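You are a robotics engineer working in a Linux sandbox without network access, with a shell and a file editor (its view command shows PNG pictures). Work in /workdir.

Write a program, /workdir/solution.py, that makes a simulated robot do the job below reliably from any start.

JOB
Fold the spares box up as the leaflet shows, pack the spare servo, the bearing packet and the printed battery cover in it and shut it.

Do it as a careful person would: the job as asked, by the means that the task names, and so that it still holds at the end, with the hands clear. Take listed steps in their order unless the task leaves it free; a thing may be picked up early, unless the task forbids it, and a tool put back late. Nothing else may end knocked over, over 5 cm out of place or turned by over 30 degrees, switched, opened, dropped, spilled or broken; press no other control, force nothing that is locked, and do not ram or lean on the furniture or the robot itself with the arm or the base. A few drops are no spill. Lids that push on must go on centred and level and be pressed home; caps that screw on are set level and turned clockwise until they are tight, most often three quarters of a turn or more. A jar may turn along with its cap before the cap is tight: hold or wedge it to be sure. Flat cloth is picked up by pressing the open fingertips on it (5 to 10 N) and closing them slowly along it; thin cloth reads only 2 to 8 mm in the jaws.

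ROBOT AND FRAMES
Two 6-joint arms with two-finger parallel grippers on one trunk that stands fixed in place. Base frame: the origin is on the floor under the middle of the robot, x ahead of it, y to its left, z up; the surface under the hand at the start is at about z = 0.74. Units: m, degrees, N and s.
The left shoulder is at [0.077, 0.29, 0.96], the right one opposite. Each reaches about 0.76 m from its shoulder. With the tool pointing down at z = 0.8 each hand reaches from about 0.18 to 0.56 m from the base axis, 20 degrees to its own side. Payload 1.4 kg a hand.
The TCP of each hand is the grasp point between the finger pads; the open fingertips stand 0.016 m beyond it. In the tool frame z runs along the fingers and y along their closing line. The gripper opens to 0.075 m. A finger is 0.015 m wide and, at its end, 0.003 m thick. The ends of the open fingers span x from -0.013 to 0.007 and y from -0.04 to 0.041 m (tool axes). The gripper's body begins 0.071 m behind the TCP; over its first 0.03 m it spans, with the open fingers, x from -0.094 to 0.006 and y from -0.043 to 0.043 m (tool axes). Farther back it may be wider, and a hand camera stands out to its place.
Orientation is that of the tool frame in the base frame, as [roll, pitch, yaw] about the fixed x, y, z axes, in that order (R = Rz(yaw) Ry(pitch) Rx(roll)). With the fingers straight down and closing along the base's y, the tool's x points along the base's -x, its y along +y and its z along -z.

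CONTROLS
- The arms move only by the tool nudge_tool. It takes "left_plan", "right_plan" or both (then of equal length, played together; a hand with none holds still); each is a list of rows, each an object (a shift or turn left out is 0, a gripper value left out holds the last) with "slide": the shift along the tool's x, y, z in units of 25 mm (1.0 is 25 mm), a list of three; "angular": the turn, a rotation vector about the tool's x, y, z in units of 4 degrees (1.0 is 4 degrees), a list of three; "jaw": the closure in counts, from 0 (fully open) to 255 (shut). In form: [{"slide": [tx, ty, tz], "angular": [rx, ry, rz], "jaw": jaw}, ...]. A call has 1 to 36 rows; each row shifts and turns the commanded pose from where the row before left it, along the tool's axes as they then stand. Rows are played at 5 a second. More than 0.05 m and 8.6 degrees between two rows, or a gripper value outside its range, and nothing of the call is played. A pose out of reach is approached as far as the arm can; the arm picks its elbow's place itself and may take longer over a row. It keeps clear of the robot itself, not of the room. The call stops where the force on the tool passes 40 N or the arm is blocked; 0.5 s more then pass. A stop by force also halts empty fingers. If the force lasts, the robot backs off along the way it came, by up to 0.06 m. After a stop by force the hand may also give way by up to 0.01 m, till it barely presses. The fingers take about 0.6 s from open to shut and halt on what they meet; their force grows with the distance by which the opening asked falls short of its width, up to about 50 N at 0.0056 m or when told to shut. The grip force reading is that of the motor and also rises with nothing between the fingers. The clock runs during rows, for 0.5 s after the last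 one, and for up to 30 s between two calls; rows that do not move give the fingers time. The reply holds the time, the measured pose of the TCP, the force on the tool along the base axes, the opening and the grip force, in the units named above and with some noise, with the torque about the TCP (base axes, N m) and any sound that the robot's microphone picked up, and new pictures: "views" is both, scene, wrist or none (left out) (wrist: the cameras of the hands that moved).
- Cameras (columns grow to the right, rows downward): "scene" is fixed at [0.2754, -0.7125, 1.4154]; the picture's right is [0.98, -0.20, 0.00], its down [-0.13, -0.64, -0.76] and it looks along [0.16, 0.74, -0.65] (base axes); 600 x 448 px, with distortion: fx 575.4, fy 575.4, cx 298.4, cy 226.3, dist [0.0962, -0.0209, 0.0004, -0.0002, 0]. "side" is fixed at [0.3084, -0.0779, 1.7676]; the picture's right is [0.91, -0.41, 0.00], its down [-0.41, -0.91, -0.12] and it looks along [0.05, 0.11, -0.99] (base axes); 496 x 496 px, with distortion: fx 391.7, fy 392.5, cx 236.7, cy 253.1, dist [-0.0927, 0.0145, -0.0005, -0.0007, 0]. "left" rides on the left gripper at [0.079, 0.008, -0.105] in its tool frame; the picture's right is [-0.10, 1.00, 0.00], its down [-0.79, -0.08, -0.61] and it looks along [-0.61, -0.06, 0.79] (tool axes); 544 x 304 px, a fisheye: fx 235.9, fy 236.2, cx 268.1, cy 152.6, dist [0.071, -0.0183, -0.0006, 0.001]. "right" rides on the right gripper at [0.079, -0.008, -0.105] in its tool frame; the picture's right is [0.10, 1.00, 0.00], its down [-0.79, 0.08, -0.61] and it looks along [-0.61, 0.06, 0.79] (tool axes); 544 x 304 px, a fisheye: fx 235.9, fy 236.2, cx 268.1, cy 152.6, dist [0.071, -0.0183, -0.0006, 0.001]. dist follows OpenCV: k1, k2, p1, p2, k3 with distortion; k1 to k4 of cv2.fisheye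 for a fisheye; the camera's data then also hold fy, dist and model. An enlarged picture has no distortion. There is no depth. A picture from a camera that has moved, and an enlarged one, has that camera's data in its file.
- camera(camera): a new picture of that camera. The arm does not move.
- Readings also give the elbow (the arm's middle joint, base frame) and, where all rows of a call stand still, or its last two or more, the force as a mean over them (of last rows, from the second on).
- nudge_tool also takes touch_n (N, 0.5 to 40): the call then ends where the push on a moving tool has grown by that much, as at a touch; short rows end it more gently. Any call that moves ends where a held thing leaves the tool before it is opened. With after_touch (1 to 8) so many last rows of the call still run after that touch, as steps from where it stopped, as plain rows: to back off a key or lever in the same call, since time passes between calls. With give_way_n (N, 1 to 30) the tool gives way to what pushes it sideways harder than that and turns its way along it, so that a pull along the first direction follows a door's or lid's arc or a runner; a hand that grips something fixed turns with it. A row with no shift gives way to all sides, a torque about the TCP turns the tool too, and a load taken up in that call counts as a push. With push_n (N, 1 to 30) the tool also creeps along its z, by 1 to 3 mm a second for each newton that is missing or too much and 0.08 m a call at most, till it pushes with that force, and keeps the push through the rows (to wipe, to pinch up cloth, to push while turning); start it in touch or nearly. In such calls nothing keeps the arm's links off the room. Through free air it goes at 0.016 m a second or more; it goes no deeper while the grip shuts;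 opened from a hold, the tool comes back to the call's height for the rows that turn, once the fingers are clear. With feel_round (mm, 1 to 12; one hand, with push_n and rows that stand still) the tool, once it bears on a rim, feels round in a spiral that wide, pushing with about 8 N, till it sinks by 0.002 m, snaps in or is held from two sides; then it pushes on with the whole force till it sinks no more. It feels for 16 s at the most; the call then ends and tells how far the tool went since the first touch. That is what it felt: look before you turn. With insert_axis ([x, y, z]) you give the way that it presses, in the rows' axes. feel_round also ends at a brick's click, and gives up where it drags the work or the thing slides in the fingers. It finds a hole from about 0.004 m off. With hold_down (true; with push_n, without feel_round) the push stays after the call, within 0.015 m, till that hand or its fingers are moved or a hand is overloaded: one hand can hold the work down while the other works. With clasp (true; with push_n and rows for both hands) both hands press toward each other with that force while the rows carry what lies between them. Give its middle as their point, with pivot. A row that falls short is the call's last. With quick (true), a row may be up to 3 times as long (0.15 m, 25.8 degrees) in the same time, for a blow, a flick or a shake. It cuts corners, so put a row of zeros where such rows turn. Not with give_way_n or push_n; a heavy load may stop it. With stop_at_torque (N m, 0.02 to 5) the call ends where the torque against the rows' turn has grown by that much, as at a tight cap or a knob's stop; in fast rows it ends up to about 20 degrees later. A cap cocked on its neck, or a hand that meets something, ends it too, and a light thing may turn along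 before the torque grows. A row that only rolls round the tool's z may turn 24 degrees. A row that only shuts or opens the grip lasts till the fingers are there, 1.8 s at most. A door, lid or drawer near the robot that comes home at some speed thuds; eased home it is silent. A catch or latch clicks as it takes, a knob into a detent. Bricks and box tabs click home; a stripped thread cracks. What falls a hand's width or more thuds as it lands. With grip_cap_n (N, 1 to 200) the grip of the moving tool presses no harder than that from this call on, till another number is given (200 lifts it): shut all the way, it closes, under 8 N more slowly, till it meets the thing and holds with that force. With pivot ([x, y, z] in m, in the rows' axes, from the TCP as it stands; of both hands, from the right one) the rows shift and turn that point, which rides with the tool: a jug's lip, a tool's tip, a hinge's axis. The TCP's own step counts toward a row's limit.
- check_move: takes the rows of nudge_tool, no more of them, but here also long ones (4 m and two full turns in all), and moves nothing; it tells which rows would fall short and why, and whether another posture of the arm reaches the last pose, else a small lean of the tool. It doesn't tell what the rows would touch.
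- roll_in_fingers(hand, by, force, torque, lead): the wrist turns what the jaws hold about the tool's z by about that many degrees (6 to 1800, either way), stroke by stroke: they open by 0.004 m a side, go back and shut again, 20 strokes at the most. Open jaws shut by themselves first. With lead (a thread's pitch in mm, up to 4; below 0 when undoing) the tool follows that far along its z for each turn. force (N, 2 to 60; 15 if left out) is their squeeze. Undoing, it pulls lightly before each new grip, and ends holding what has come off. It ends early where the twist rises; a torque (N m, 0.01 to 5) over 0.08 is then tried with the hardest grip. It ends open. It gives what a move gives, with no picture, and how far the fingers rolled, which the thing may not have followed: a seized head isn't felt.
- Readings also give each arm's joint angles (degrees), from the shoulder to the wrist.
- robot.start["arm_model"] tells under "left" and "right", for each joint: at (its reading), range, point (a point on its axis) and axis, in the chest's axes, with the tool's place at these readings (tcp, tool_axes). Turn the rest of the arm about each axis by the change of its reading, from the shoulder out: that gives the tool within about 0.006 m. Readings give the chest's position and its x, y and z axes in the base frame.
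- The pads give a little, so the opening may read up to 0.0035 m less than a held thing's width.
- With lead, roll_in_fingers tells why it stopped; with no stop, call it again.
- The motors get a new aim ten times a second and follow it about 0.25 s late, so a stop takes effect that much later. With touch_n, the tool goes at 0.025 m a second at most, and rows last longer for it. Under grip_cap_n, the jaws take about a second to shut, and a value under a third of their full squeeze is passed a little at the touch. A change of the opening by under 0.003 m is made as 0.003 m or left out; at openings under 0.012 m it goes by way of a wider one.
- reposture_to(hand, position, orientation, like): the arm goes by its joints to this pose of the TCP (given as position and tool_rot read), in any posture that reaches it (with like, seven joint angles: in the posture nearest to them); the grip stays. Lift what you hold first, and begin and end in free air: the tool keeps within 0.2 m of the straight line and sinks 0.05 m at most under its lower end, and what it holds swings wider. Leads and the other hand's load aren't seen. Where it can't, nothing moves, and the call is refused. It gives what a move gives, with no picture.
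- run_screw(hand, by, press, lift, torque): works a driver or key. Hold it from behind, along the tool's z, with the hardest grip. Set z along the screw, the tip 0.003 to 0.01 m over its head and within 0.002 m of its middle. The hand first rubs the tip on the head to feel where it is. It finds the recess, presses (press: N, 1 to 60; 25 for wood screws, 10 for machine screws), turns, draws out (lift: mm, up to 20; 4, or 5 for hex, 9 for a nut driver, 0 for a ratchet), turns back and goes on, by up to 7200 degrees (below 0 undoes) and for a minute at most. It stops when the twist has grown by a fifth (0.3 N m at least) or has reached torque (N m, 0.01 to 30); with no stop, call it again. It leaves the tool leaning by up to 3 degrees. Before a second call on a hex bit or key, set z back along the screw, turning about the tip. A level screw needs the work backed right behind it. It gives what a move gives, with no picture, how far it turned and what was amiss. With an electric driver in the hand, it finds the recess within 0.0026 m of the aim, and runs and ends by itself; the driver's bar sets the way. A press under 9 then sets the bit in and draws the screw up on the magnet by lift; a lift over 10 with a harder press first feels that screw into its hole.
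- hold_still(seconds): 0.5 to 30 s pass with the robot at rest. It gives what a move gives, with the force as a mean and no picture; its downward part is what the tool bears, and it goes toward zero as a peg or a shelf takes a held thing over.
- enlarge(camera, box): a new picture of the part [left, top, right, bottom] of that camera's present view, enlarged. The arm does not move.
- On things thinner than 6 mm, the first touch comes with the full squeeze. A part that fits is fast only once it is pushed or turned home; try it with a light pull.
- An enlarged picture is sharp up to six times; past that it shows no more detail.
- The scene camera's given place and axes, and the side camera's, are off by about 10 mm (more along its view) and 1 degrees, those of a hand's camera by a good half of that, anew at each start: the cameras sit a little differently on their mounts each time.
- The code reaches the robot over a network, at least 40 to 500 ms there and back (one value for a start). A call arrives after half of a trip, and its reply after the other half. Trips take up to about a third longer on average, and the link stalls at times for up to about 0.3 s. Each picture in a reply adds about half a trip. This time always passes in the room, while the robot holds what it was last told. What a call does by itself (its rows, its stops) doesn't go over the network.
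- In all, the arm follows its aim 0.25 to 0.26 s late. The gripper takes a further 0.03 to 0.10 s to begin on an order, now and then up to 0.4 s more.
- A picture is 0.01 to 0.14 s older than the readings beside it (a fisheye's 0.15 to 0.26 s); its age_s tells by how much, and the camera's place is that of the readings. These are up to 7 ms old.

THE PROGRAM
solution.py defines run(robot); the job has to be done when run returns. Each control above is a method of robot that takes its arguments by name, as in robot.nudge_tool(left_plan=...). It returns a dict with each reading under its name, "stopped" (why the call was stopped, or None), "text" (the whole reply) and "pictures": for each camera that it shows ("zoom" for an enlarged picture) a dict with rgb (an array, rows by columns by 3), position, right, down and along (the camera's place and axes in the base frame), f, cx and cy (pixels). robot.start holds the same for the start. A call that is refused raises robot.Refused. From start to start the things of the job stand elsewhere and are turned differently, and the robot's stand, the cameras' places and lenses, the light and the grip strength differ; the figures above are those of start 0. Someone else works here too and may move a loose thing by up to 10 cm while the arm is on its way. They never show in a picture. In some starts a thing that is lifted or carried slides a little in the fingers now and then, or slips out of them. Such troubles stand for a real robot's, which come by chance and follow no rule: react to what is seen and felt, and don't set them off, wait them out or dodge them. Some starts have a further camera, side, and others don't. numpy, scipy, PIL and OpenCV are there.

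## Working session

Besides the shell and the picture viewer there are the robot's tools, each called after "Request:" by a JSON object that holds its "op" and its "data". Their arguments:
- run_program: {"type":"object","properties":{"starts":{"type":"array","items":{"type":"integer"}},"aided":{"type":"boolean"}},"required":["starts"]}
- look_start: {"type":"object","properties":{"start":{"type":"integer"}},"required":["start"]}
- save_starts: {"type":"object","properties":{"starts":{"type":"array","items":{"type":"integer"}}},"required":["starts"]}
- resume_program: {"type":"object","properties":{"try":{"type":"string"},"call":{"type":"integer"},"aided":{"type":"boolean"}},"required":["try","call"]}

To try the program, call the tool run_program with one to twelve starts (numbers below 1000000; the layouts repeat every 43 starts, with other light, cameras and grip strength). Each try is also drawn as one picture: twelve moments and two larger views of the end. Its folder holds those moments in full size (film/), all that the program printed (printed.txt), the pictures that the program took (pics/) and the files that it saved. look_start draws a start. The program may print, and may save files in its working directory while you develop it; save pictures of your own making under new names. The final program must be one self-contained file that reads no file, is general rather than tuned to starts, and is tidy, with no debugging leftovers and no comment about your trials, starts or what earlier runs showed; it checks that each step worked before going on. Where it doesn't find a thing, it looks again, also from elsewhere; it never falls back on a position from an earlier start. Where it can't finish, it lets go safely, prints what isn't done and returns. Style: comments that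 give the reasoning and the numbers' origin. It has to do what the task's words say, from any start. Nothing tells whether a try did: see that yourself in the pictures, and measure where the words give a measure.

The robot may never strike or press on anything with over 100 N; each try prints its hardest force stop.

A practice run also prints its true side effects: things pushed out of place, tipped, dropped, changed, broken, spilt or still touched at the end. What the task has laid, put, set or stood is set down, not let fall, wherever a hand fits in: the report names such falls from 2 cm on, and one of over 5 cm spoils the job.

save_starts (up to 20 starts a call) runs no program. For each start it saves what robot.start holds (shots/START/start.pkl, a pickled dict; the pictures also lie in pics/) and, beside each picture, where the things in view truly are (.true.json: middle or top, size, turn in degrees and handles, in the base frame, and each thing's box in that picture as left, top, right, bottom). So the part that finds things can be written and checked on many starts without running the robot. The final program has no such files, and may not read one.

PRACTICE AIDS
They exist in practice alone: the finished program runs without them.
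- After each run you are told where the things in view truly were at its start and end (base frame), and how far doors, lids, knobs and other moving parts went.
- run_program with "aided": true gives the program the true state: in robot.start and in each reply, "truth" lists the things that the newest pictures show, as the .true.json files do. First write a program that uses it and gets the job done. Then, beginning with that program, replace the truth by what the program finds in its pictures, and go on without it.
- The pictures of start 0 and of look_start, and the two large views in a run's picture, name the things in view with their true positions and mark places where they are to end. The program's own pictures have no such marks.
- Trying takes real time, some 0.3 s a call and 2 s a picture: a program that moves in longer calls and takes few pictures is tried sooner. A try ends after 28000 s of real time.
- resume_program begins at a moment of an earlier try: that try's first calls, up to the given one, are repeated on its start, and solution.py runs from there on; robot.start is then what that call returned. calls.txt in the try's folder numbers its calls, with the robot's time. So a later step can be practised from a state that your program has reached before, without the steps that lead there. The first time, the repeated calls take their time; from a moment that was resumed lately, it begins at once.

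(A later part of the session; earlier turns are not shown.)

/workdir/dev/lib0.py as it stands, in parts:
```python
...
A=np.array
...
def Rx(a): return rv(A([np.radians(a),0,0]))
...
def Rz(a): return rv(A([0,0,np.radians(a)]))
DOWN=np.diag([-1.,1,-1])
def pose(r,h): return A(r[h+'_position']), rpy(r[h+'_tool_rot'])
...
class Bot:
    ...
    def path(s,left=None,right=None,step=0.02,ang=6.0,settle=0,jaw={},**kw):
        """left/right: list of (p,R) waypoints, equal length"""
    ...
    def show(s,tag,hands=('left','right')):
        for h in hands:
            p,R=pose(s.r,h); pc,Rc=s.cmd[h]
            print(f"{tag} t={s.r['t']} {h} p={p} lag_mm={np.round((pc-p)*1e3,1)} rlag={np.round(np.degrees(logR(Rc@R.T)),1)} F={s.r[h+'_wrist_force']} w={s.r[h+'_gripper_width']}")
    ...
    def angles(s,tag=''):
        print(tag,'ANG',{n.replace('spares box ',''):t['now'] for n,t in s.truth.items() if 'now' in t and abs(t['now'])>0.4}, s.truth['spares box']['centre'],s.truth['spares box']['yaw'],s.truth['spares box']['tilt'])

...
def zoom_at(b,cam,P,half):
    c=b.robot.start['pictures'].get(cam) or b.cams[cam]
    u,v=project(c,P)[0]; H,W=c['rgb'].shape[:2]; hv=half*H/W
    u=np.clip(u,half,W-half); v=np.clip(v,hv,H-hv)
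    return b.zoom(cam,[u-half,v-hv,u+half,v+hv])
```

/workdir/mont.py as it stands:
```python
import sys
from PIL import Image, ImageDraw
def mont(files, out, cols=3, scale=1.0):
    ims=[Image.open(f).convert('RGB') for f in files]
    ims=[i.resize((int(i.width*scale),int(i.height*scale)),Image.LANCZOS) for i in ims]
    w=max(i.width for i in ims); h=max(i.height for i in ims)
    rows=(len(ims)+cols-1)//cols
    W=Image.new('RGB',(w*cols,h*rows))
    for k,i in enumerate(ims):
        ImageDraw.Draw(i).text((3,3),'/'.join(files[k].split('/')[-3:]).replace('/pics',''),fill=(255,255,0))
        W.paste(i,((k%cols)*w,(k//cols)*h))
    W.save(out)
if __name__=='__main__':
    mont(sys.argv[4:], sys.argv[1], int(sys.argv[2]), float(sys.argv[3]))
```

Request:
{"op": "run_program", "data": {"starts": [0]}}

```text
start 0: the program ran to its end; ended at 20 s after 11 calls; force stops 0; side effects: none; picture: runs/005_start0/film.png
truly, at the start (base frame, m): spares box middle [0.364, -0.033, 0.741], turned -106.0 degrees; spare servo middle [0.254, 0.191, 0.75], turned -93.0 degrees; spares box inside top [0.365, -0.034, 0.742], turned -106.0 degrees; bearing packet middle [0.397, 0.179, 0.749], turned -88.0 degrees; printed battery cover middle [0.354, -0.241, 0.749], turned -85.0 degrees; spares box left front ear middle [0.31, 0.1, 0.741], turned to -0.0 degrees (shut 90.0, open 0.0); spares box left side middle [0.395, 0.075, 0.741], turned to -0.0 degrees (shut 90.0, open 0.0); spares box right side middle [0.332, -0.142, 0.741], turned to -0.0 degrees (shut 90.0, open 0.0); spares box right front ear middle [0.247, -0.117, 0.741], turned to -0.0 degrees (shut 90.0, open 0.0); spares box front wall middle [0.278, -0.009, 0.741], turned to -0.0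 degrees (shut 90.0, open 0.0); spares box wall top middle [0.25, 0.0, 0.741], turned to -0.0 degrees (shut 90.0, open 0.0); spares box inner wall middle [0.222, 0.008, 0.741], turned to -0.0 degrees (shut 90.0, open 0.0); spares box right back ear middle [0.417, -0.166, 0.741], turned to 0.0 degrees (shut 90.0, open 0.0); spares box left back ear middle [0.48, 0.05, 0.741], turned to 0.0 degrees (shut 90.0, open 0.0); spares box back wall middle [0.449, -0.058, 0.741], turned to -0.0 degrees (shut 90.0, open 0.0); orange plug middle [0.295, -0.312, 0.746], turned -90.0 degrees
truly, at the end (base frame, m): spares box middle [0.364, -0.033, 0.741], turned -106.0 degrees; spare servo middle [0.254, 0.191, 0.75], turned -93.0 degrees; spares box inside top [0.365, -0.034, 0.742], turned -106.0 degrees; bearing packet middle [0.397, 0.179, 0.749], turned -88.0 degrees; printed battery cover middle [0.354, -0.241, 0.749], turned -85.0 degrees; spares box right back ear middle [0.417, -0.166, 0.741], turned to 0.0 degrees (shut 90.0, open 0.0); spares box right lid wing middle [0.506, -0.182, 0.741], turned to 0.0 degrees (shut 90.0, open 0.0); spares box back wall middle [0.449, -0.058, 0.741], turned to -0.0 degrees (shut 90.0, open 0.0); spares box lid middle [0.532, -0.082, 0.741], turned to -0.0 degrees (shut 90.0, open 0.0); spares box right side middle [0.332, -0.142, 0.741], turned to -0.0 degrees (shut 90.0, open 0.0); red plug middle [0.385, -0.312, 0.746], turned -90.0 degrees; spares box lid flap middle [0.61, -0.105, 0.741], turned to -0.0 degrees (shut 90.0, open 0.0); white tray middle [0.415, 0.355, 0.758], turned -90.0 degrees; spares box left lid wing middle [0.563, 0.016, 0.741], turned to 0.0 degrees (shut 90.0, open 0.0); spares box left back ear middle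 [0.48, 0.05, 0.741], turned to 0.0 degrees (shut 90.0, open 0.0); spares box right front ear middle [0.247, -0.117, 0.741], turned to -0.0 degrees (shut 90.0, open 0.0)
truly, parts that move: spares box left front ear turns from 90 (shut) to 0 (open) degrees: -0 at the start, -0 to -0 on the way, -0 at the end; spares box left side turns from 90 (shut) to 0 (open) degrees: -0 at the start, -0 to -0 on the way, -0 at the end; spares box right side turns from 90 (shut) to 0 (open) degrees: -0 at the start, -0 to -0 on the way, -0 at the end; spares box right front ear turns from 90 (shut) to 0 (open) degrees: -0 at the start, -0 to -0 on the way, -0 at the end; spares box front wall turns from 90 (shut) to 0 (open) degrees: -0 at the start, -0 to -0 on the way, -0 at the end; spares box wall top turns from 90 (shut) to 0 (open) degrees: -0 at the start, -0 to -0 on the way, -0 at the end; spares box inner wall turns from 90 (shut) to 0 (open) degrees: -0 at the start, -0 to -0 on the way, -0 at the end; spares box right back ear turns from 90 (shut) to 0 (open) degrees: 0 at the start, 0 to 0 on the way, 0 at the end
p t=7.4 right p=[ 0.4596 -0.149   0.9524] lag_mm=[ 0.4 -1.  -2.4] rlag=[-0.3  0.1  0.2] F=[-0.2, 0.7, 1.6] w=0.0
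p t=10.9 right p=[ 0.4599 -0.1495  0.9514] lag_mm=[ 0.1 -0.5 -1.4] rlag=[-0.1 -0.   0.1] F=[0.6, -0.2, -0.3] w=0.0749
p t=16.3 right p=[ 0.4608 -0.149   0.9533] lag_mm=[-0.8 -1.  -3.3] rlag=[0.3 0.1 0.1] F=[0.5, 0.3, 0.4] w=0.0
p t=19.6 right p=[ 0.4606 -0.1488  0.9517] lag_mm=[-0.6 -1.2 -1.7] rlag=[0.1 0.  0.1] F=[-0.5, 0.0, 0.7] w=0.0749
```

```bash
cd /workdir; python3 mont.py /tmp/a.png 3 1 runs/005_start0/pics/*_zoom.png; cat runs/005_start0/pics/*_zoom.json | grep -o '"f": [0-9.]*'
```

```text
"f": 2452.1
"f": 1153.1
"f": 2452.1
"f": 2452.1
"f": 1153.1
"f": 2452.1
```

View /tmp/a.png

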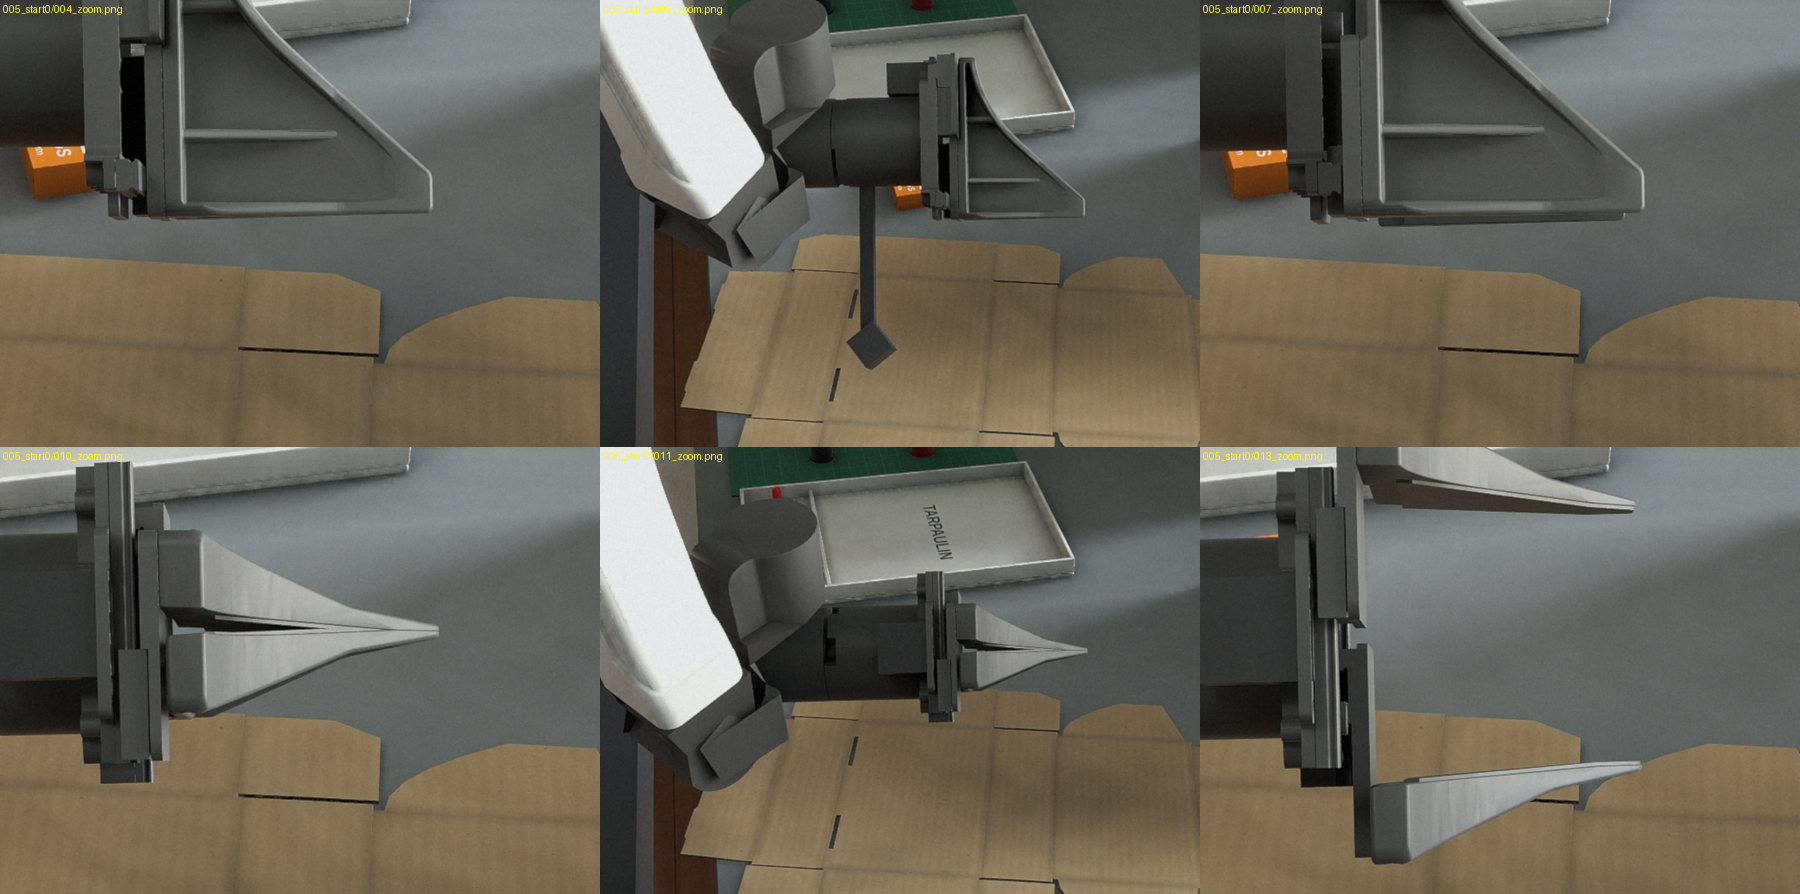

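```bash
cd /workdir; cat >> dev/lib0.py <<'EOF'

class Frame:
    def __init__(s,c,yaw): s.c=A([c[0],c[1],0.74]); s.R=Rz(yaw+90)
    def p(s,u,v,z): return s.c+s.R@A([u,v,z])*1e-3
    def tool(s,u,v,z,R,tip=(0,0,16)):
        Rw=s.R@R
        return (s.p(u,v,z)-Rw@A(tip,float)*1e-3,Rw)
    def inv(s,pR,tip=(0,0,16)):
        return np.round(s.R.T@(pR[0]+pR[1]@A(tip,float)*1e-3-s.c)*1e3,1)
def boxframe(b):
    t=b.truth['spares box']; return Frame(t['centre'],t['yaw'])
EOF
cat > dev/e3.py <<'EOF'
def run(robot):
    b=Bot(robot); F=boxframe(b)
    RL=Rx(-25)@DOWN   # points right, leans left
    RR=Rx(15)@DOWN
    tipR=(0,-38.5,16)
    b.path(left=F.tool(0,40,60,RL),right=F.tool(0,-152,60,RR,tipR),jaw={'left':255,'right':0},settle=2); b.show('above')
    for z in (10,0,-10,-18):
        b.path(left=F.tool(0,40,z,RL),step=0.01,settle=2); b.show(f'L z{z}',['left']); print(F.inv(pose(b.r,'left')))
    for z in (10,0,-5,-10):
        b.path(right=F.tool(0,-152,z,RR,tipR),step=0.01,settle=2); b.show(f'R z{z}',['right']); print(F.inv(pose(b.r,'right'),tipR))
    zoom_at(b,'scene',F.p(0,-100,20),90)
    for v,z in ((-140,-8),(-130,-8),(-122,-8),(-122,0),(-122,10),(-120,20),(-110,30),(-95,35),(-80,35)):
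        b.path(right=F.tool(0,v,z,RR,tipR),step=0.005,settle=1); b.show(f'R v{v} z{z}',['right']); print(F.inv(pose(b.r,'right'),tipR), 'truth' in b.r)
        b.angles('nopic')
        if z in (-8,10,35) and v>-125: zoom_at(b,'scene',F.p(0,-100,20),90); b.angles()
    b.path(right=[F.tool(0,-130,35,RR,tipR),F.tool(0,-140,100,RR,tipR)],step=0.01,settle=1)
    zoom_at(b,'scene',F.p(0,-100,20),90); b.angles('released')
    robot.hold_still(seconds=10)
    zoom_at(b,'scene',F.p(0,-100,20),90); b.angles('later')
EOF
cat dev/lib0.py dev/e3.py > solution.py
```

```text
(no output)
```

Request:
{"op": "run_program", "data": {"starts": [0], "aided": true}}

```text
start 0: the program ran to its end; ended at 50 s after 27 calls; force stops 0; side effects: spares box is still touched; picture: runs/006_start0/film.png
truly, at the start (base frame, m): spares box middle [0.364, -0.033, 0.741], turned -106.0 degrees; spare servo middle [0.254, 0.191, 0.75], turned -93.0 degrees; spares box inside top [0.365, -0.034, 0.742], turned -106.0 degrees; bearing packet middle [0.397, 0.179, 0.749], turned -88.0 degrees; printed battery cover middle [0.354, -0.241, 0.749], turned -85.0 degrees; spares box left front ear middle [0.31, 0.1, 0.741], turned to -0.0 degrees (shut 90.0, open 0.0); spares box left side middle [0.395, 0.075, 0.741], turned to -0.0 degrees (shut 90.0, open 0.0); spares box right side middle [0.332, -0.142, 0.741], turned to -0.0 degrees (shut 90.0, open 0.0); spares box right front ear middle [0.247, -0.117, 0.741], turned to -0.0 degrees (shut 90.0, open 0.0); spares box front wall middle [0.278, -0.009, 0.741], turned to -0.0 degrees (shut 90.0, open 0.0); spares box wall top middle [0.25, 0.0, 0.741], turned to -0.0 degrees (shut 90.0, open 0.0); spares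 box inner wall middle [0.222, 0.008, 0.741], turned to -0.0 degrees (shut 90.0, open 0.0); spares box right back ear middle [0.417, -0.166, 0.741], turned to 0.0 degrees (shut 90.0, open 0.0); spares box left back ear middle [0.48, 0.05, 0.741], turned to 0.0 degrees (shut 90.0, open 0.0); spares box back wall middle [0.449, -0.058, 0.741], turned to -0.0 degrees (shut 90.0, open 0.0); orange plug middle [0.295, -0.312, 0.746], turned -90.0 degrees
truly, at the end (base frame, m): spares box middle [0.364, -0.034, 0.741], turned -106.0 degrees; spare servo middle [0.254, 0.191, 0.75], turned -93.0 degrees; spares box inside top [0.365, -0.035, 0.742], turned -106.0 degrees; bearing packet middle [0.397, 0.179, 0.749], turned -88.0 degrees; printed battery cover middle [0.354, -0.241, 0.749], turned -85.0 degrees; spares box left side middle [0.395, 0.074, 0.741], turned to 0.0 degrees (shut 90.0, open 0.0); spares box back wall middle [0.449, -0.059, 0.741], turned to 0.0 degrees (shut 90.0, open 0.0); spares box left back ear middle [0.48, 0.049, 0.741], turned to 0.0 degrees (shut 90.0, open 0.0); spares box front wall middle [0.278, -0.009, 0.741], turned to 0.0 degrees (shut 90.0, open 0.0); spares box left front ear middle [0.31, 0.099, 0.741], turned to 0.0 degrees (shut 90.0, open 0.0); spares box right side middle [0.332, -0.143, 0.741], turned to 0.0 degrees (shut 90.0, open 0.0); spares box wall top middle [0.25, -0.001, 0.741], turned to -0.0 degrees (shut 90.0, open 0.0); spares box right front ear middle [0.247, -0.118, 0.741], turned to -0.0 degrees (shut 90.0, open 0.0); spares box right back ear middle [0.417, -0.167, 0.741], turned to 0.0 degrees (shut 90.0, open 0.0); spares box inner wall middle [0.222, 0.007, 0.741], turned to -0.0 degrees (shut 90.0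, open 0.0); spares box lid middle [0.532, -0.083, 0.741], turned to -0.0 degrees (shut 90.0, open 0.0)
truly, parts that move: spares box left front ear turns from 90 (shut) to 0 (open) degrees: -0 at the start, -0 to -0 on the way, 0 at the end; spares box left side turns from 90 (shut) to 0 (open) degrees: -0 at the start, -0 to -0 on the way, 0 at the end; spares box right side turns from 90 (shut) to 0 (open) degrees: -0 at the start, -0 to -0 on the way, 0 at the end; spares box right front ear turns from 90 (shut) to 0 (open) degrees: -0 at the start, -0 to -0 on the way, -0 at the end; spares box front wall turns from 90 (shut) to 0 (open) degrees: -0 at the start, -0 to -0 on the way, 0 at the end; spares box wall top turns from 90 (shut) to 0 (open) degrees: -0 at the start, -0 to -0 on the way, -0 at the end; spares box inner wall turns from 90 (shut) to 0 (open) degrees: -0 at the start, -0 to -0 on the way, -0 at the end; spares box right back ear turns from 90 (shut) to 0 (open) degrees: 0 at the start, 0 to 0 on the way, 0 at the end
[   3.2 -152.1   15. ]
R z0 t=14.5 right p=[ 0.3339 -0.1479  0.7688] lag_mm=[-2.7  0.6 -3.4] rlag=[ 0.6  0.4 -0.1] F=[-0.7, -0.4, 1.5] w=0.0749
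[   3.1 -152.     3.7]
R z-5 t=15.9 right p=[ 0.3341 -0.1479  0.7654] lag_mm=[-2.9  0.6 -5. ] rlag=[ 0.6  0.3 -0.1] F=[0.1, -0.2, 3.5] w=0.0749
[   3.2 -152.     0.3]
R z-10 t=17.4 right p=[ 0.3341 -0.1478  0.7653] lag_mm=[-2.9  0.5 -9.9] rlag=[ 0.6  0.3 -0.1] F=[-1.8, -1.3, 8.0] w=0.0749
[   3.2 -151.9    0.2]
R v-140 z-8 t=19.5 right p=[ 0.3339 -0.1459  0.7646] lag_mm=[ 0.6 10.1 -7.2] rlag=[ 1.5 -0.2  0.1] F=[-2.0, -5.1, 8.4] w=0.0749
[   2.2 -150.5    0.1] True
nopic ANG {} [0.364, -0.034, 0.741] -106.0 0
R v-130 z-8 t=21.0 right p=[ 0.3338 -0.1446  0.7637] lag_mm=[ 3.5 18.4 -6.3] rlag=[ 3.5 -0.6  0. ] F=[-1.8, -5.6, 7.9] w=0.0749
[   1.9 -150.1    0.3] True
nopic ANG {} [0.364, -0.034, 0.741] -106.0 0
R v-122 z-8 t=22.4 right p=[ 0.3339 -0.1434  0.7627] lag_mm=[ 5.6 24.9 -5.3] rlag=[ 5.  -0.9 -0.1] F=[-2.0, -7.1, 9.8] w=0.0749
[   1.8 -149.6    0.3] True
nopic ANG {} [0.364, -0.034, 0.741] -106.0 0
 ANG {} [0.364, -0.034, 0.741] -106.0 0
R v-122 z0 t=24.4 right p=[ 0.332  -0.1356  0.7646] lag_mm=[ 7.5 17.1  0.8] rlag=[ 3.8 -1.2 -0.1] F=[-1.6, -3.7, 1.3] w=0.0749
[  -2.5 -142.2    1.5] True
nopic ANG {} [0.364, -0.034, 0.741] -106.0 0
R v-122 z10 t=26.1 right p=[ 0.3302 -0.1346  0.7652] lag_mm=[ 9.3 16.1 10.2] rlag=[ 3.6 -1.7 -0. ] F=[0.5, -1.4, 0.0] w=0.0749
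[  -4.8 -141.7    2.1] True
nopic ANG {} [0.364, -0.034, 0.741] -106.0 0
 ANG {} [0.364, -0.034, 0.741] -106.0 0
R v-120 z20 t=28.2 right p=[ 0.3373 -0.1234  0.7766] lag_mm=[2.7 6.8 8.8] rlag=[ 1.5 -0.4  0. ] F=[0.7, 1.1, -1.2] w=0.0749
[  -0.7 -128.    12.1] True
nopic ANG {} [0.364, -0.034, 0.741] -106.0 0
R v-110 z30 t=29.9 right p=[ 0.3411 -0.1134  0.787 ] lag_mm=[1.7 6.4 8.4] rlag=[ 1.3 -0.5 -0. ] F=[-1.1, -0.5, -1.2] w=0.0749
[   0.1 -117.3   22.4] True
nopic ANG {} [0.364, -0.034, 0.741] -106.0 0
R v-95 z35 t=31.8 right p=[ 0.3477 -0.0968  0.7977] lag_mm=[-0.8  4.2  2.7] rlag=[0.7 0.2 0. ] F=[-0.9, -0.8, 0.1] w=0.0749
[  2.1 -99.1  32.6] True
nopic ANG {} [0.364, -0.034, 0.741] -106.0 0
 ANG {} [0.364, -0.034, 0.741] -106.0 0
R v-80 z35 t=34.2 right p=[ 0.3523 -0.0807  0.8022] lag_mm=[-1.2  2.6 -1.8] rlag=[ 0.   0.7 -0.1] F=[-1.0, -0.6, 0.2] w=0.0749
[  2.3 -82.   36.7] True
nopic ANG {} [0.364, -0.034, 0.741] -106.0 0
 ANG {} [0.364, -0.034, 0.741] -106.0 0
released ANG {} [0.364, -0.034, 0.741] -106.0 0
later ANG {} [0.364, -0.034, 0.741] -106.0 0
```

```bash
cd /workdir; head -14 runs/006_start0/printed.txt; python3 mont.py /tmp/a.png 2 1 $(ls runs/006_start0/pics/*_zoom.png | head -4)
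```

```text
above t=3.1 left p=[0.3767 0.0169 0.8196] lag_mm=[ 0.2 -4.9 -5.1] rlag=[-0.9 -0.1 -0.8] F=[-2.7, 1.4, 0.5] w=0.0
above t=3.1 right p=[ 0.3333 -0.1471  0.8289] lag_mm=[-2.1 -0.2 -3.5] rlag=[ 0.6  0.4 -0.5] F=[-0.3, -0.5, 0.7] w=0.0749
L z10 t=5.6 left p=[0.3823 0.0126 0.7723] lag_mm=[-5.4 -0.6 -7.8] rlag=[-0.3  0.8 -0.7] F=[0.5, -0.1, 1.4] w=0.0
[ 5.3 42.2 17.7]
L z0 t=7.3 left p=[0.3814 0.0124 0.7609] lag_mm=[-4.5 -0.4 -6.4] rlag=[-0.3  0.6 -0.6] F=[0.7, -0.8, 1.2] w=0.0
[ 4.4 41.8  6.3]
L z-10 t=8.9 left p=[0.3817 0.0127 0.7599] lag_mm=[ -4.8  -0.7 -15.4] rlag=[-0.3  0.6 -0.6] F=[-0.5, 1.5, 6.2] w=0.0
[ 4.6 42.2  5.3]
L z-18 t=10.4 left p=[0.3816 0.0124 0.7592] lag_mm=[ -4.7  -0.4 -22.7] rlag=[ 0.2  0.3 -0.8] F=[-1.6, 3.0, 8.2] w=0.0
[ 4.6 41.7  4.7]
R z10 t=12.8 right p=[ 0.3341 -0.148   0.7801] lag_mm=[-2.9  0.7 -4.7] rlag=[ 0.7  0.3 -0.1] F=[-0.5, 0.2, 0.8] w=0.0749
[   3.2 -152.1   15. ]
R z0 t=14.5 right p=[ 0.3339 -0.1479  0.7688] lag_mm=[-2.7  0.6 -3.4] rlag=[ 0.6  0.4 -0.1] F=[-0.7, -0.4, 1.5] w=0.0749
[   3.1 -152.     3.7]
```

View /tmp/a.png

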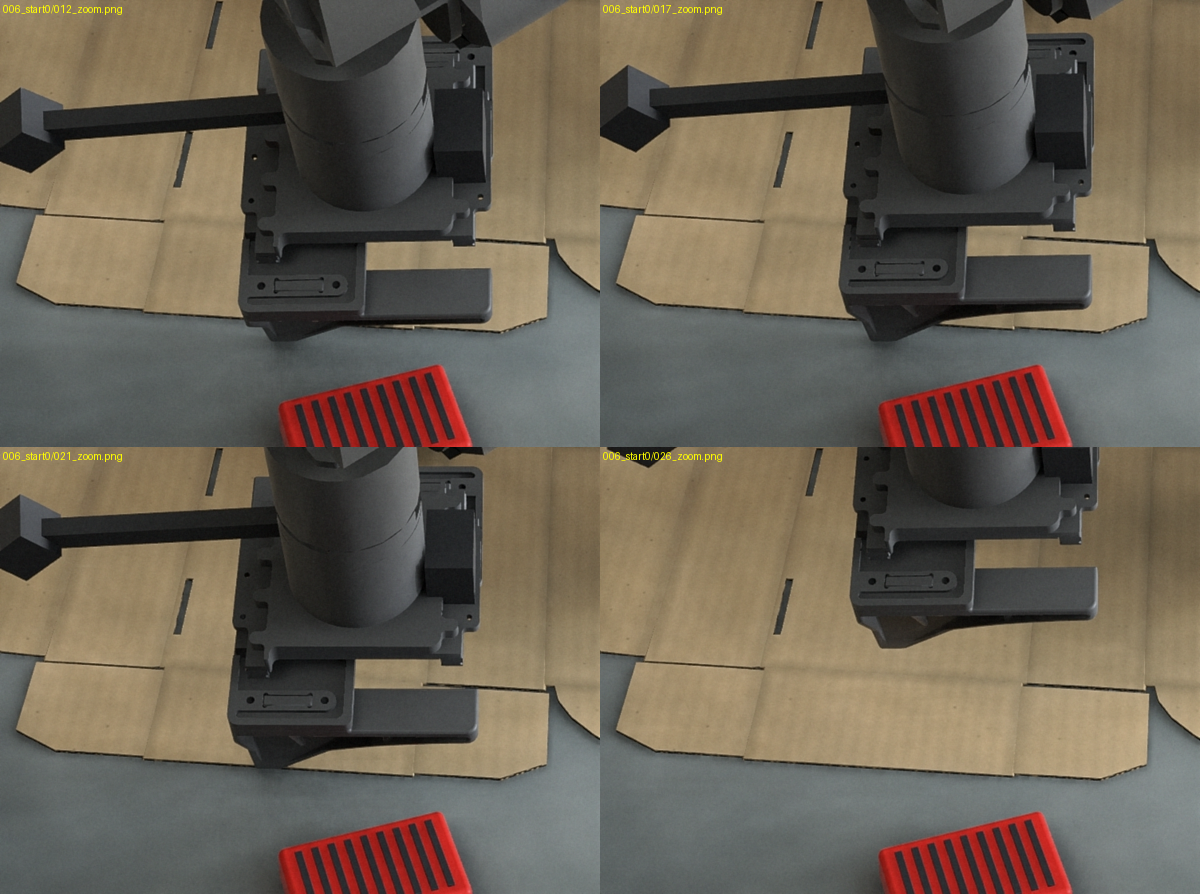

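```bash
cd /workdir; cat > dev/e4.py <<'EOF'
def run(robot):
    b=Bot(robot); F=boxframe(b)
    RL=Rx(-25)@DOWN   # points right, leans left
    b.path(left=F.tool(0,40,60,RL),jaw={'left':255},settle=2)
    b.path(left=F.tool(0,40,-22,RL),step=0.01,settle=2)
    def ang(): return b.truth['spares box right side']['now']
    for nm,RR,tipR,jaw in (('t5',Rx(5)@DOWN,(0,-38.5,16),0),('t20',Rx(20)@DOWN,(0,-38.5,16),0),('t40',Rx(40)@DOWN,(0,-38.5,16),0),('t58',Rx(58)@DOWN,(0,-38.5,16),0),
                       ('x0',Rx(3)@Rz(-90)@DOWN,(6,0,16),255),('x20',Rx(20)@Rz(-90)@DOWN,(-6,0,16),255)):
        F=boxframe(b)
        b.path(right=F.tool(0,-152,40,RR,tipR),jaw={'right':jaw},settle=2)
        b.path(right=F.tool(0,-152,-10,RR,tipR),step=0.01,settle=2)
        z0=F.inv(pose(b.r,'right'),tipR)[2]; print(nm,'table z',z0,b.r['right_wrist_force'])
        for v,z in ((-145,-4),(-135,-4),(-125,-4),(-115,-4),(-115,0),(-115,4),(-115,8),(-115,12),(-115,18),(-115,25)):
            b.path(right=F.tool(0,v,z+z0,RR,tipR),step=0.005,settle=1)
            print('  ',v,z,F.inv(pose(b.r,'right'),tipR),b.r['right_wrist_force'],ang(),b.truth['spares box']['centre'])
        b.path(right=[F.tool(0,-152,25,RR,tipR),F.tool(0,-152,60,RR,tipR)],settle=1)
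        print('released',ang())
EOF
cat dev/lib0.py dev/e4.py > solution.py
```

```text
(no output)
```

Request:
{"op": "run_program", "data": {"starts": [0], "aided": true}}

```text
start 0: the program ran to its end; ended at 134 s after 80 calls; force stops 2, the hardest at 40 N; side effects: spares box is still touched; picture: runs/007_start0/film.png
truly, at the start (base frame, m): spares box middle [0.364, -0.033, 0.741], turned -106.0 degrees; spare servo middle [0.254, 0.191, 0.75], turned -93.0 degrees; spares box inside top [0.365, -0.034, 0.742], turned -106.0 degrees; bearing packet middle [0.397, 0.179, 0.749], turned -88.0 degrees; printed battery cover middle [0.354, -0.241, 0.749], turned -85.0 degrees; spares box left front ear middle [0.31, 0.1, 0.741], turned to -0.0 degrees (shut 90.0, open 0.0); spares box left side middle [0.395, 0.075, 0.741], turned to -0.0 degrees (shut 90.0, open 0.0); spares box right side middle [0.332, -0.142, 0.741], turned to -0.0 degrees (shut 90.0, open 0.0); spares box right front ear middle [0.247, -0.117, 0.741], turned to -0.0 degrees (shut 90.0, open 0.0); spares box front wall middle [0.278, -0.009, 0.741], turned to -0.0 degrees (shut 90.0, open 0.0); spares box wall top middle [0.25, 0.0, 0.741], turned to -0.0 degrees (shut 90.0, open 0.0); spares box inner wall middle [0.222, 0.008, 0.741], turned to -0.0 degrees (shut 90.0, open 0.0); spares box right back ear middle [0.417, -0.166, 0.741], turned to 0.0 degrees (shut 90.0, open 0.0); spares box left back ear middle [0.48, 0.05, 0.741], turned to 0.0 degrees (shut 90.0, open 0.0); spares box back wall middle [0.449, -0.058, 0.741], turned to -0.0 degrees (shut 90.0, open 0.0); orange plug middle [0.295, -0.312, 0.746], turned -90.0 degrees
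truly, at the end (base frame, m): spares box middle [0.368, -0.027, 0.741], turned -107.0 degrees; spare servo middle [0.254, 0.191, 0.75], turned -93.0 degrees; spares box inside top [0.369, -0.027, 0.742], turned -107.0 degrees; bearing packet middle [0.397, 0.179, 0.749], turned -88.0 degrees; printed battery cover middle [0.367, -0.225, 0.749], turned -87.0 degrees; spares box left side middle [0.401, 0.081, 0.741], turned to 0.0 degrees (shut 90.0, open 0.0); spares box back wall middle [0.453, -0.053, 0.741], turned to 0.0 degrees (shut 90.0, open 0.0); spares box right side middle [0.335, -0.135, 0.741], turned to -0.0 degrees (shut 90.0, open 0.0); spares box front wall middle [0.283, -0.001, 0.741], turned to 0.0 degrees (shut 90.0, open 0.0); spares box left back ear middle [0.486, 0.055, 0.741], turned to 0.0 degrees (shut 90.0, open 0.0); spares box left front ear middle [0.316, 0.107, 0.741], turned to 0.0 degrees (shut 90.0, open 0.0); spares box wall top middle [0.255, 0.008, 0.741], turned to -0.0 degrees (shut 90.0, open 0.0); spares box right front ear middle [0.25, -0.108, 0.741], turned to 0.0 degrees (shut 90.0, open 0.0); spares box right back ear middle [0.42, -0.16, 0.741], turned to 0.0 degrees (shut 90.0, open 0.0); orange plug middle [0.295, -0.312, 0.746], turned -90.0 degrees; red plug middle [0.385, -0.312, 0.746], turned -90.0 degrees
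truly, parts that move: spares box left front ear turns from 90 (shut) to 0 (open) degrees: -0 at the start, -0 to -0 on the way, 0 at the end; spares box left side turns from 90 (shut) to 0 (open) degrees: -0 at the start, -0 to -0 on the way, 0 at the end; spares box right side turns from 90 (shut) to 0 (open) degrees: -0 at the start, -0 to 0.3 on the way, -0 at the end; spares box right front ear turns from 90 (shut) to 0 (open) degrees: -0 at the start, -0 to -0 on the way, 0 at the end; spares box front wall turns from 90 (shut) to 0 (open) degrees: -0 at the start, -0 to -0 on the way, 0 at the end; spares box wall top turns from 90 (shut) to 0 (open) degrees: -0 at the start, -0 to -0 on the way, -0 at the end; spares box inner wall turns from 90 (shut) to 0 (open) degrees: -0 at the start, -0 to -0 on the way, -0 at the end; spares box right back ear turns from 90 (shut) to 0 (open) degrees: 0 at the start, 0 to 0 on the way, 0 at the end
6, 0.741]
   -125 -4 [  -0.9 -129.7    5.3] [-0.2, -0.7, 0.9] -0.0 [0.367, -0.026, 0.741]
   -115 -4 [  -2.3 -121.4    5.2] [0.2, -0.5, 1.5] -0.0 [0.367, -0.026, 0.741]
   -115 0 [  -2.8 -120.7    5.1] [0.2, 0.2, -1.8] -0.0 [0.367, -0.026, 0.741]
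   -115 4 [  -2.5 -120.2    7.6] [0.9, -0.7, -3.1] 0.0 [0.367, -0.026, 0.741]
   -115 8 [  -1.6 -119.6   12.1] [0.8, -0.2, -2.5] 0.0 [0.367, -0.026, 0.741]
   -115 12 [  -1.3 -119.9   15.5] [0.0, -1.1, -0.9] 0.0 [0.367, -0.026, 0.741]
   -115 18 [  -0.9 -118.7   22.2] [0.6, 0.4, -1.4] 0.0 [0.367, -0.026, 0.741]
   -115 25 [  -1.  -119.3   28.8] [0.7, -0.6, -2.3] 0.0 [0.367, -0.026, 0.741]
released 0.0
x0 table z -2.6 [-0.3, 0.4, 2.0]
   -145 -4 [   1.5 -153.6   -2.6] [-0.3, -1.1, 1.4] 0.0 [0.368, -0.027, 0.741]
   -135 -4 [   2.  -151.1   -2.4] [-1.7, -0.7, 1.3] 0.0 [0.368, -0.027, 0.741]
   -125 -4 [   2.5 -148.5   -2.6] [-1.1, -0.6, 1.0] 0.0 [0.368, -0.027, 0.741]
   -115 -4 [   2.6 -147.    -2.1] [-1.6, -1.0, 0.7] 0.0 [0.368, -0.027, 0.741]
   -115 0 [   2.  -147.3   -2.2] [-1.0, -0.9, -0.3] 0.0 [0.368, -0.027, 0.741]
   -115 4 [   0.9 -148.4   -0.7] [0.0, 0.0, -2.3] 0.0 [0.368, -0.027, 0.741]
   -115 8 [   0.9 -148.5    2.8] [0.3, -0.7, -1.4] 0.0 [0.368, -0.027, 0.741]
   -115 12 [   0.5 -148.3    7.1] [0.2, -0.3, -2.3] 0.0 [0.368, -0.027, 0.741]
   -115 18 [   0.8 -148.9   12.3] [0.3, -0.3, -1.0] 0.0 [0.368, -0.027, 0.741]
   -115 25 [  -0.3 -149.2   20.3] [-0.8, 0.1, -2.3] 0.0 [0.368, -0.027, 0.741]
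released 0.0
x20 table z -3.0 [-2.6, -4.6, 11.4]
   -145 -4 [   8.5 -182.3   -3. ] [-4.2, -9.0, 10.8] 0.0 [0.368, -0.027, 0.741]
   -135 -4 [   4.3 -168.9   -3.2] [-1.6, -1.6, 5.3] 0.0 [0.368, -0.027, 0.741]
STOPPED stopped in row 4 (right hand): the force on the tool passed its limit at 40 N (the readings are from after the stop); the commanded pose is now the measured one
   -125 -4 [   2.4 -164.3   -3.1] [-1.9, 0.2, 0.5] 0.0 [0.368, -0.027, 0.741]
   -115 -4 [  -1.  -156.3   -3.5] [-6.9, -17.3, 21.7] -0.0 [0.368, -0.027, 0.741]
   -115 0 [  -3.  -142.1   -1.3] [-2.6, -1.2, 2.1] -0.0 [0.368, -0.027, 0.741]
   -115 4 [   1.4 -139.1    0.8] [-1.0, -0.3, 0.5] -0.0 [0.368, -0.027, 0.741]
   -115 8 [   0.5 -139.5    0.5] [-0.2, 0.6, -1.7] -0.0 [0.368, -0.027, 0.741]
   -115 12 [   1.1 -139.6    4.9] [-0.5, -0.3, -1.7] -0.0 [0.368, -0.027, 0.741]
   -115 18 [   0.8 -139.1   11. ] [0.8, 0.7, -3.1] -0.0 [0.368, -0.027, 0.741]
   -115 25 [   0.2 -139.3   17.6] [0.8, -0.5, -1.7] -0.0 [0.368, -0.027, 0.741]
released -0.0
```

```bash
cd /workdir; head -42 runs/007_start0/printed.txt
```

```text
t5 table z 0.4 [0.2, -0.1, 8.0]
   -145 -4 [   3.2 -147.1    1.4] [-2.5, -1.4, 1.4] 0.0 [0.364, -0.034, 0.741]
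   -135 -4 [   2.3 -145.4    0.8] [-1.9, -3.5, 2.2] 0.0 [0.364, -0.034, 0.741]
   -125 -4 [  -1.5 -142.4    1.3] [-2.8, -5.0, 2.2] 0.0 [0.364, -0.034, 0.741]
   -115 -4 [  -1.8 -141.8    1.4] [-2.4, -7.0, 3.2] 0.0 [0.364, -0.034, 0.741]
   -115 0 [  -1.7 -141.8    1.5] [-1.1, -6.9, 1.1] 0.1 [0.364, -0.034, 0.741]
   -115 4 [  -5.8 -142.1    2.6] [-3.0, -5.3, 0.7] 0.3 [0.364, -0.034, 0.741]
   -115 8 [  -5.5 -130.2    3.7] [-1.1, -0.7, -0.1] 0.0 [0.364, -0.034, 0.741]
   -115 12 [  -3.7 -125.2    6.2] [-0.1, -0.9, -0.6] 0.0 [0.364, -0.034, 0.741]
   -115 18 [  -0.5 -122.    11.1] [-1.5, -0.2, -1.2] 0.0 [0.364, -0.034, 0.741]
   -115 25 [  -0.2 -122.1   17.6] [0.1, 0.3, -2.1] 0.0 [0.364, -0.034, 0.741]
released 0.0
t20 table z -0.1 [-0.9, -0.7, 8.1]
   -145 -4 [   1.6 -150.2   -0.1] [-1.8, -3.2, 6.0] 0.0 [0.364, -0.034, 0.741]
   -135 -4 [   0.8 -148.9   -0. ] [-1.8, -5.3, 5.7] 0.0 [0.364, -0.034, 0.741]
   -125 -4 [   0.3 -147.3    0.3] [-1.9, -6.8, 7.2] 0.0 [0.364, -0.034, 0.741]
   -115 -4 [  -6.  -141.     0.4] [-4.7, -5.9, 7.6] 0.0 [0.364, -0.034, 0.741]
   -115 0 [  -7.  -141.1    0.6] [-3.3, -5.9, 3.6] 0.0 [0.364, -0.034, 0.741]
   -115 4 [  -8.3 -141.1    0.6] [-2.1, -5.6, 1.1] 0.0 [0.364, -0.034, 0.741]
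   -115 8 [  -9.5 -141.     1. ] [-1.9, -3.9, -0.3] 0.0 [0.364, -0.034, 0.741]
   -115 12 [ -10.5 -141.2    1.5] [-1.1, -4.0, -1.3] 0.0 [0.364, -0.034, 0.741]
   -115 18 [  -6.2 -125.5   11.8] [0.4, 0.0, -0.6] 0.0 [0.364, -0.034, 0.741]
   -115 25 [  -1.5 -121.4   17.9] [-0.2, -0.9, -1.2] 0.0 [0.364, -0.034, 0.741]
released 0.0
t40 table z 0.1 [-1.2, -3.1, 10.2]
   -145 -4 [   1.7 -152.4    0.4] [-1.8, -8.5, 8.8] 0.0 [0.364, -0.035, 0.741]
   -135 -4 [   1.5 -152.1    0.4] [-2.6, -12.4, 15.1] 0.0 [0.364, -0.035, 0.741]
   -125 -4 [   1.3 -151.6    0.3] [-4.3, -18.2, 20.7] 0.0 [0.364, -0.035, 0.741]
STOPPED stopped in row 2 (right hand): the force on the tool passed its limit at 40 N (the readings are from after the stop); the commanded pose is now the measured one
   -115 -4 [   3.2 -145.8    0. ] [0.7, 1.3, 0.3] -0.0 [0.364, -0.034, 0.741]
   -115 0 [  -1.  -121.7    2.4] [-0.7, -2.1, 0.9] -0.0 [0.367, -0.026, 0.741]
   -115 4 [  -2.1 -121.9    2.4] [-0.7, 0.2, -0.6] -0.0 [0.367, -0.026, 0.741]
   -115 8 [  -3.9 -122.6    2.8] [0.0, -0.7, -0.6] -0.0 [0.367, -0.026, 0.741]
   -115 12 [  -3.1 -122.5    6.8] [-0.2, -0.1, -2.1] -0.0 [0.367, -0.026, 0.741]
   -115 18 [  -3.7 -122.4   12.4] [-0.3, 0.2, -2.2] -0.0 [0.367, -0.026, 0.741]
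   -115 25 [  -4.1 -122.7   19. ] [-0.2, -0.9, -1.2] -0.0 [0.367, -0.026, 0.741]
released -0.0
t58 table z 5.5 [-2.1, -0.1, 9.0]
   -145 -4 [  -1.2 -148.7    5.3] [-0.4, -0.8, 0.1] -0.0 [0.367, -0.026, 0.741]
   -135 -4 [  -1.6 -139.5    4.7] [0.0, -0.5, 1.0] -0.0 [0.367, -0.026, 0.741]
   -125 -4 [  -0.9 -129.7    5.3] [-0.2, -0.7, 0.9] -0.0 [0.367, -0.026, 0.741]
   -115 -4 [  -2.3 -121.4    5.2] [0.2, -0.5, 1.5] -0.0 [0.367, -0.026, 0.741]
```

```bash
cd /workdir; cat > dev/e5.py <<'EOF'
def run(robot):
    b=Bot(robot); F=boxframe(b)
    RL=Rx(-25)@DOWN
    RR=Rz(40)@Rz(-30)@Rx(50)@DOWN
    def go(u,v,z,**k):
        b.path(right=F.tool(u,v,z,RR),settle=1,**k); print((u,v,z),F.inv(pose(b.r,'right')),b.r['right_wrist_force'],end=' '); b.angles()
    b.path(left=F.tool(0,40,60,RL),right=F.tool(-168,-110,60,RR),jaw={'left':255,'right':255},settle=2)
    go(-168,-110,0); go(-168,-105,-25); go(-166,-80,-25,step=0.01); go(-166,-72,-25,step=0.01)
    zoom_at(b,'scene',F.p(-100,-50,20),130)
    for z in (-10,0,15,30,45): go(-163,-68,z,step=0.01)
    zoom_at(b,'scene',F.p(-100,-50,20),130)
    go(-163,-68,-10,step=0.01)
    b.path(left=F.tool(10,40,-18,RL),step=0.01,settle=2); b.angles('held')
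    for a in (10,20,30,45,60,75,90):
        go(-62-98*np.cos(np.radians(a)),-65,98*np.sin(np.radians(a))-5,step=0.01)
    zoom_at(b,'scene',F.p(-100,-50,20),130)
    go(-100,-65,100,step=0.01); go(-150,-80,110,step=0.01)
    robot.hold_still(seconds=10)
    zoom_at(b,'scene',F.p(-100,-50,20),130); b.angles('later')
EOF
cat dev/lib0.py dev/e5.py > solution.py
```

```text
(no output)
```

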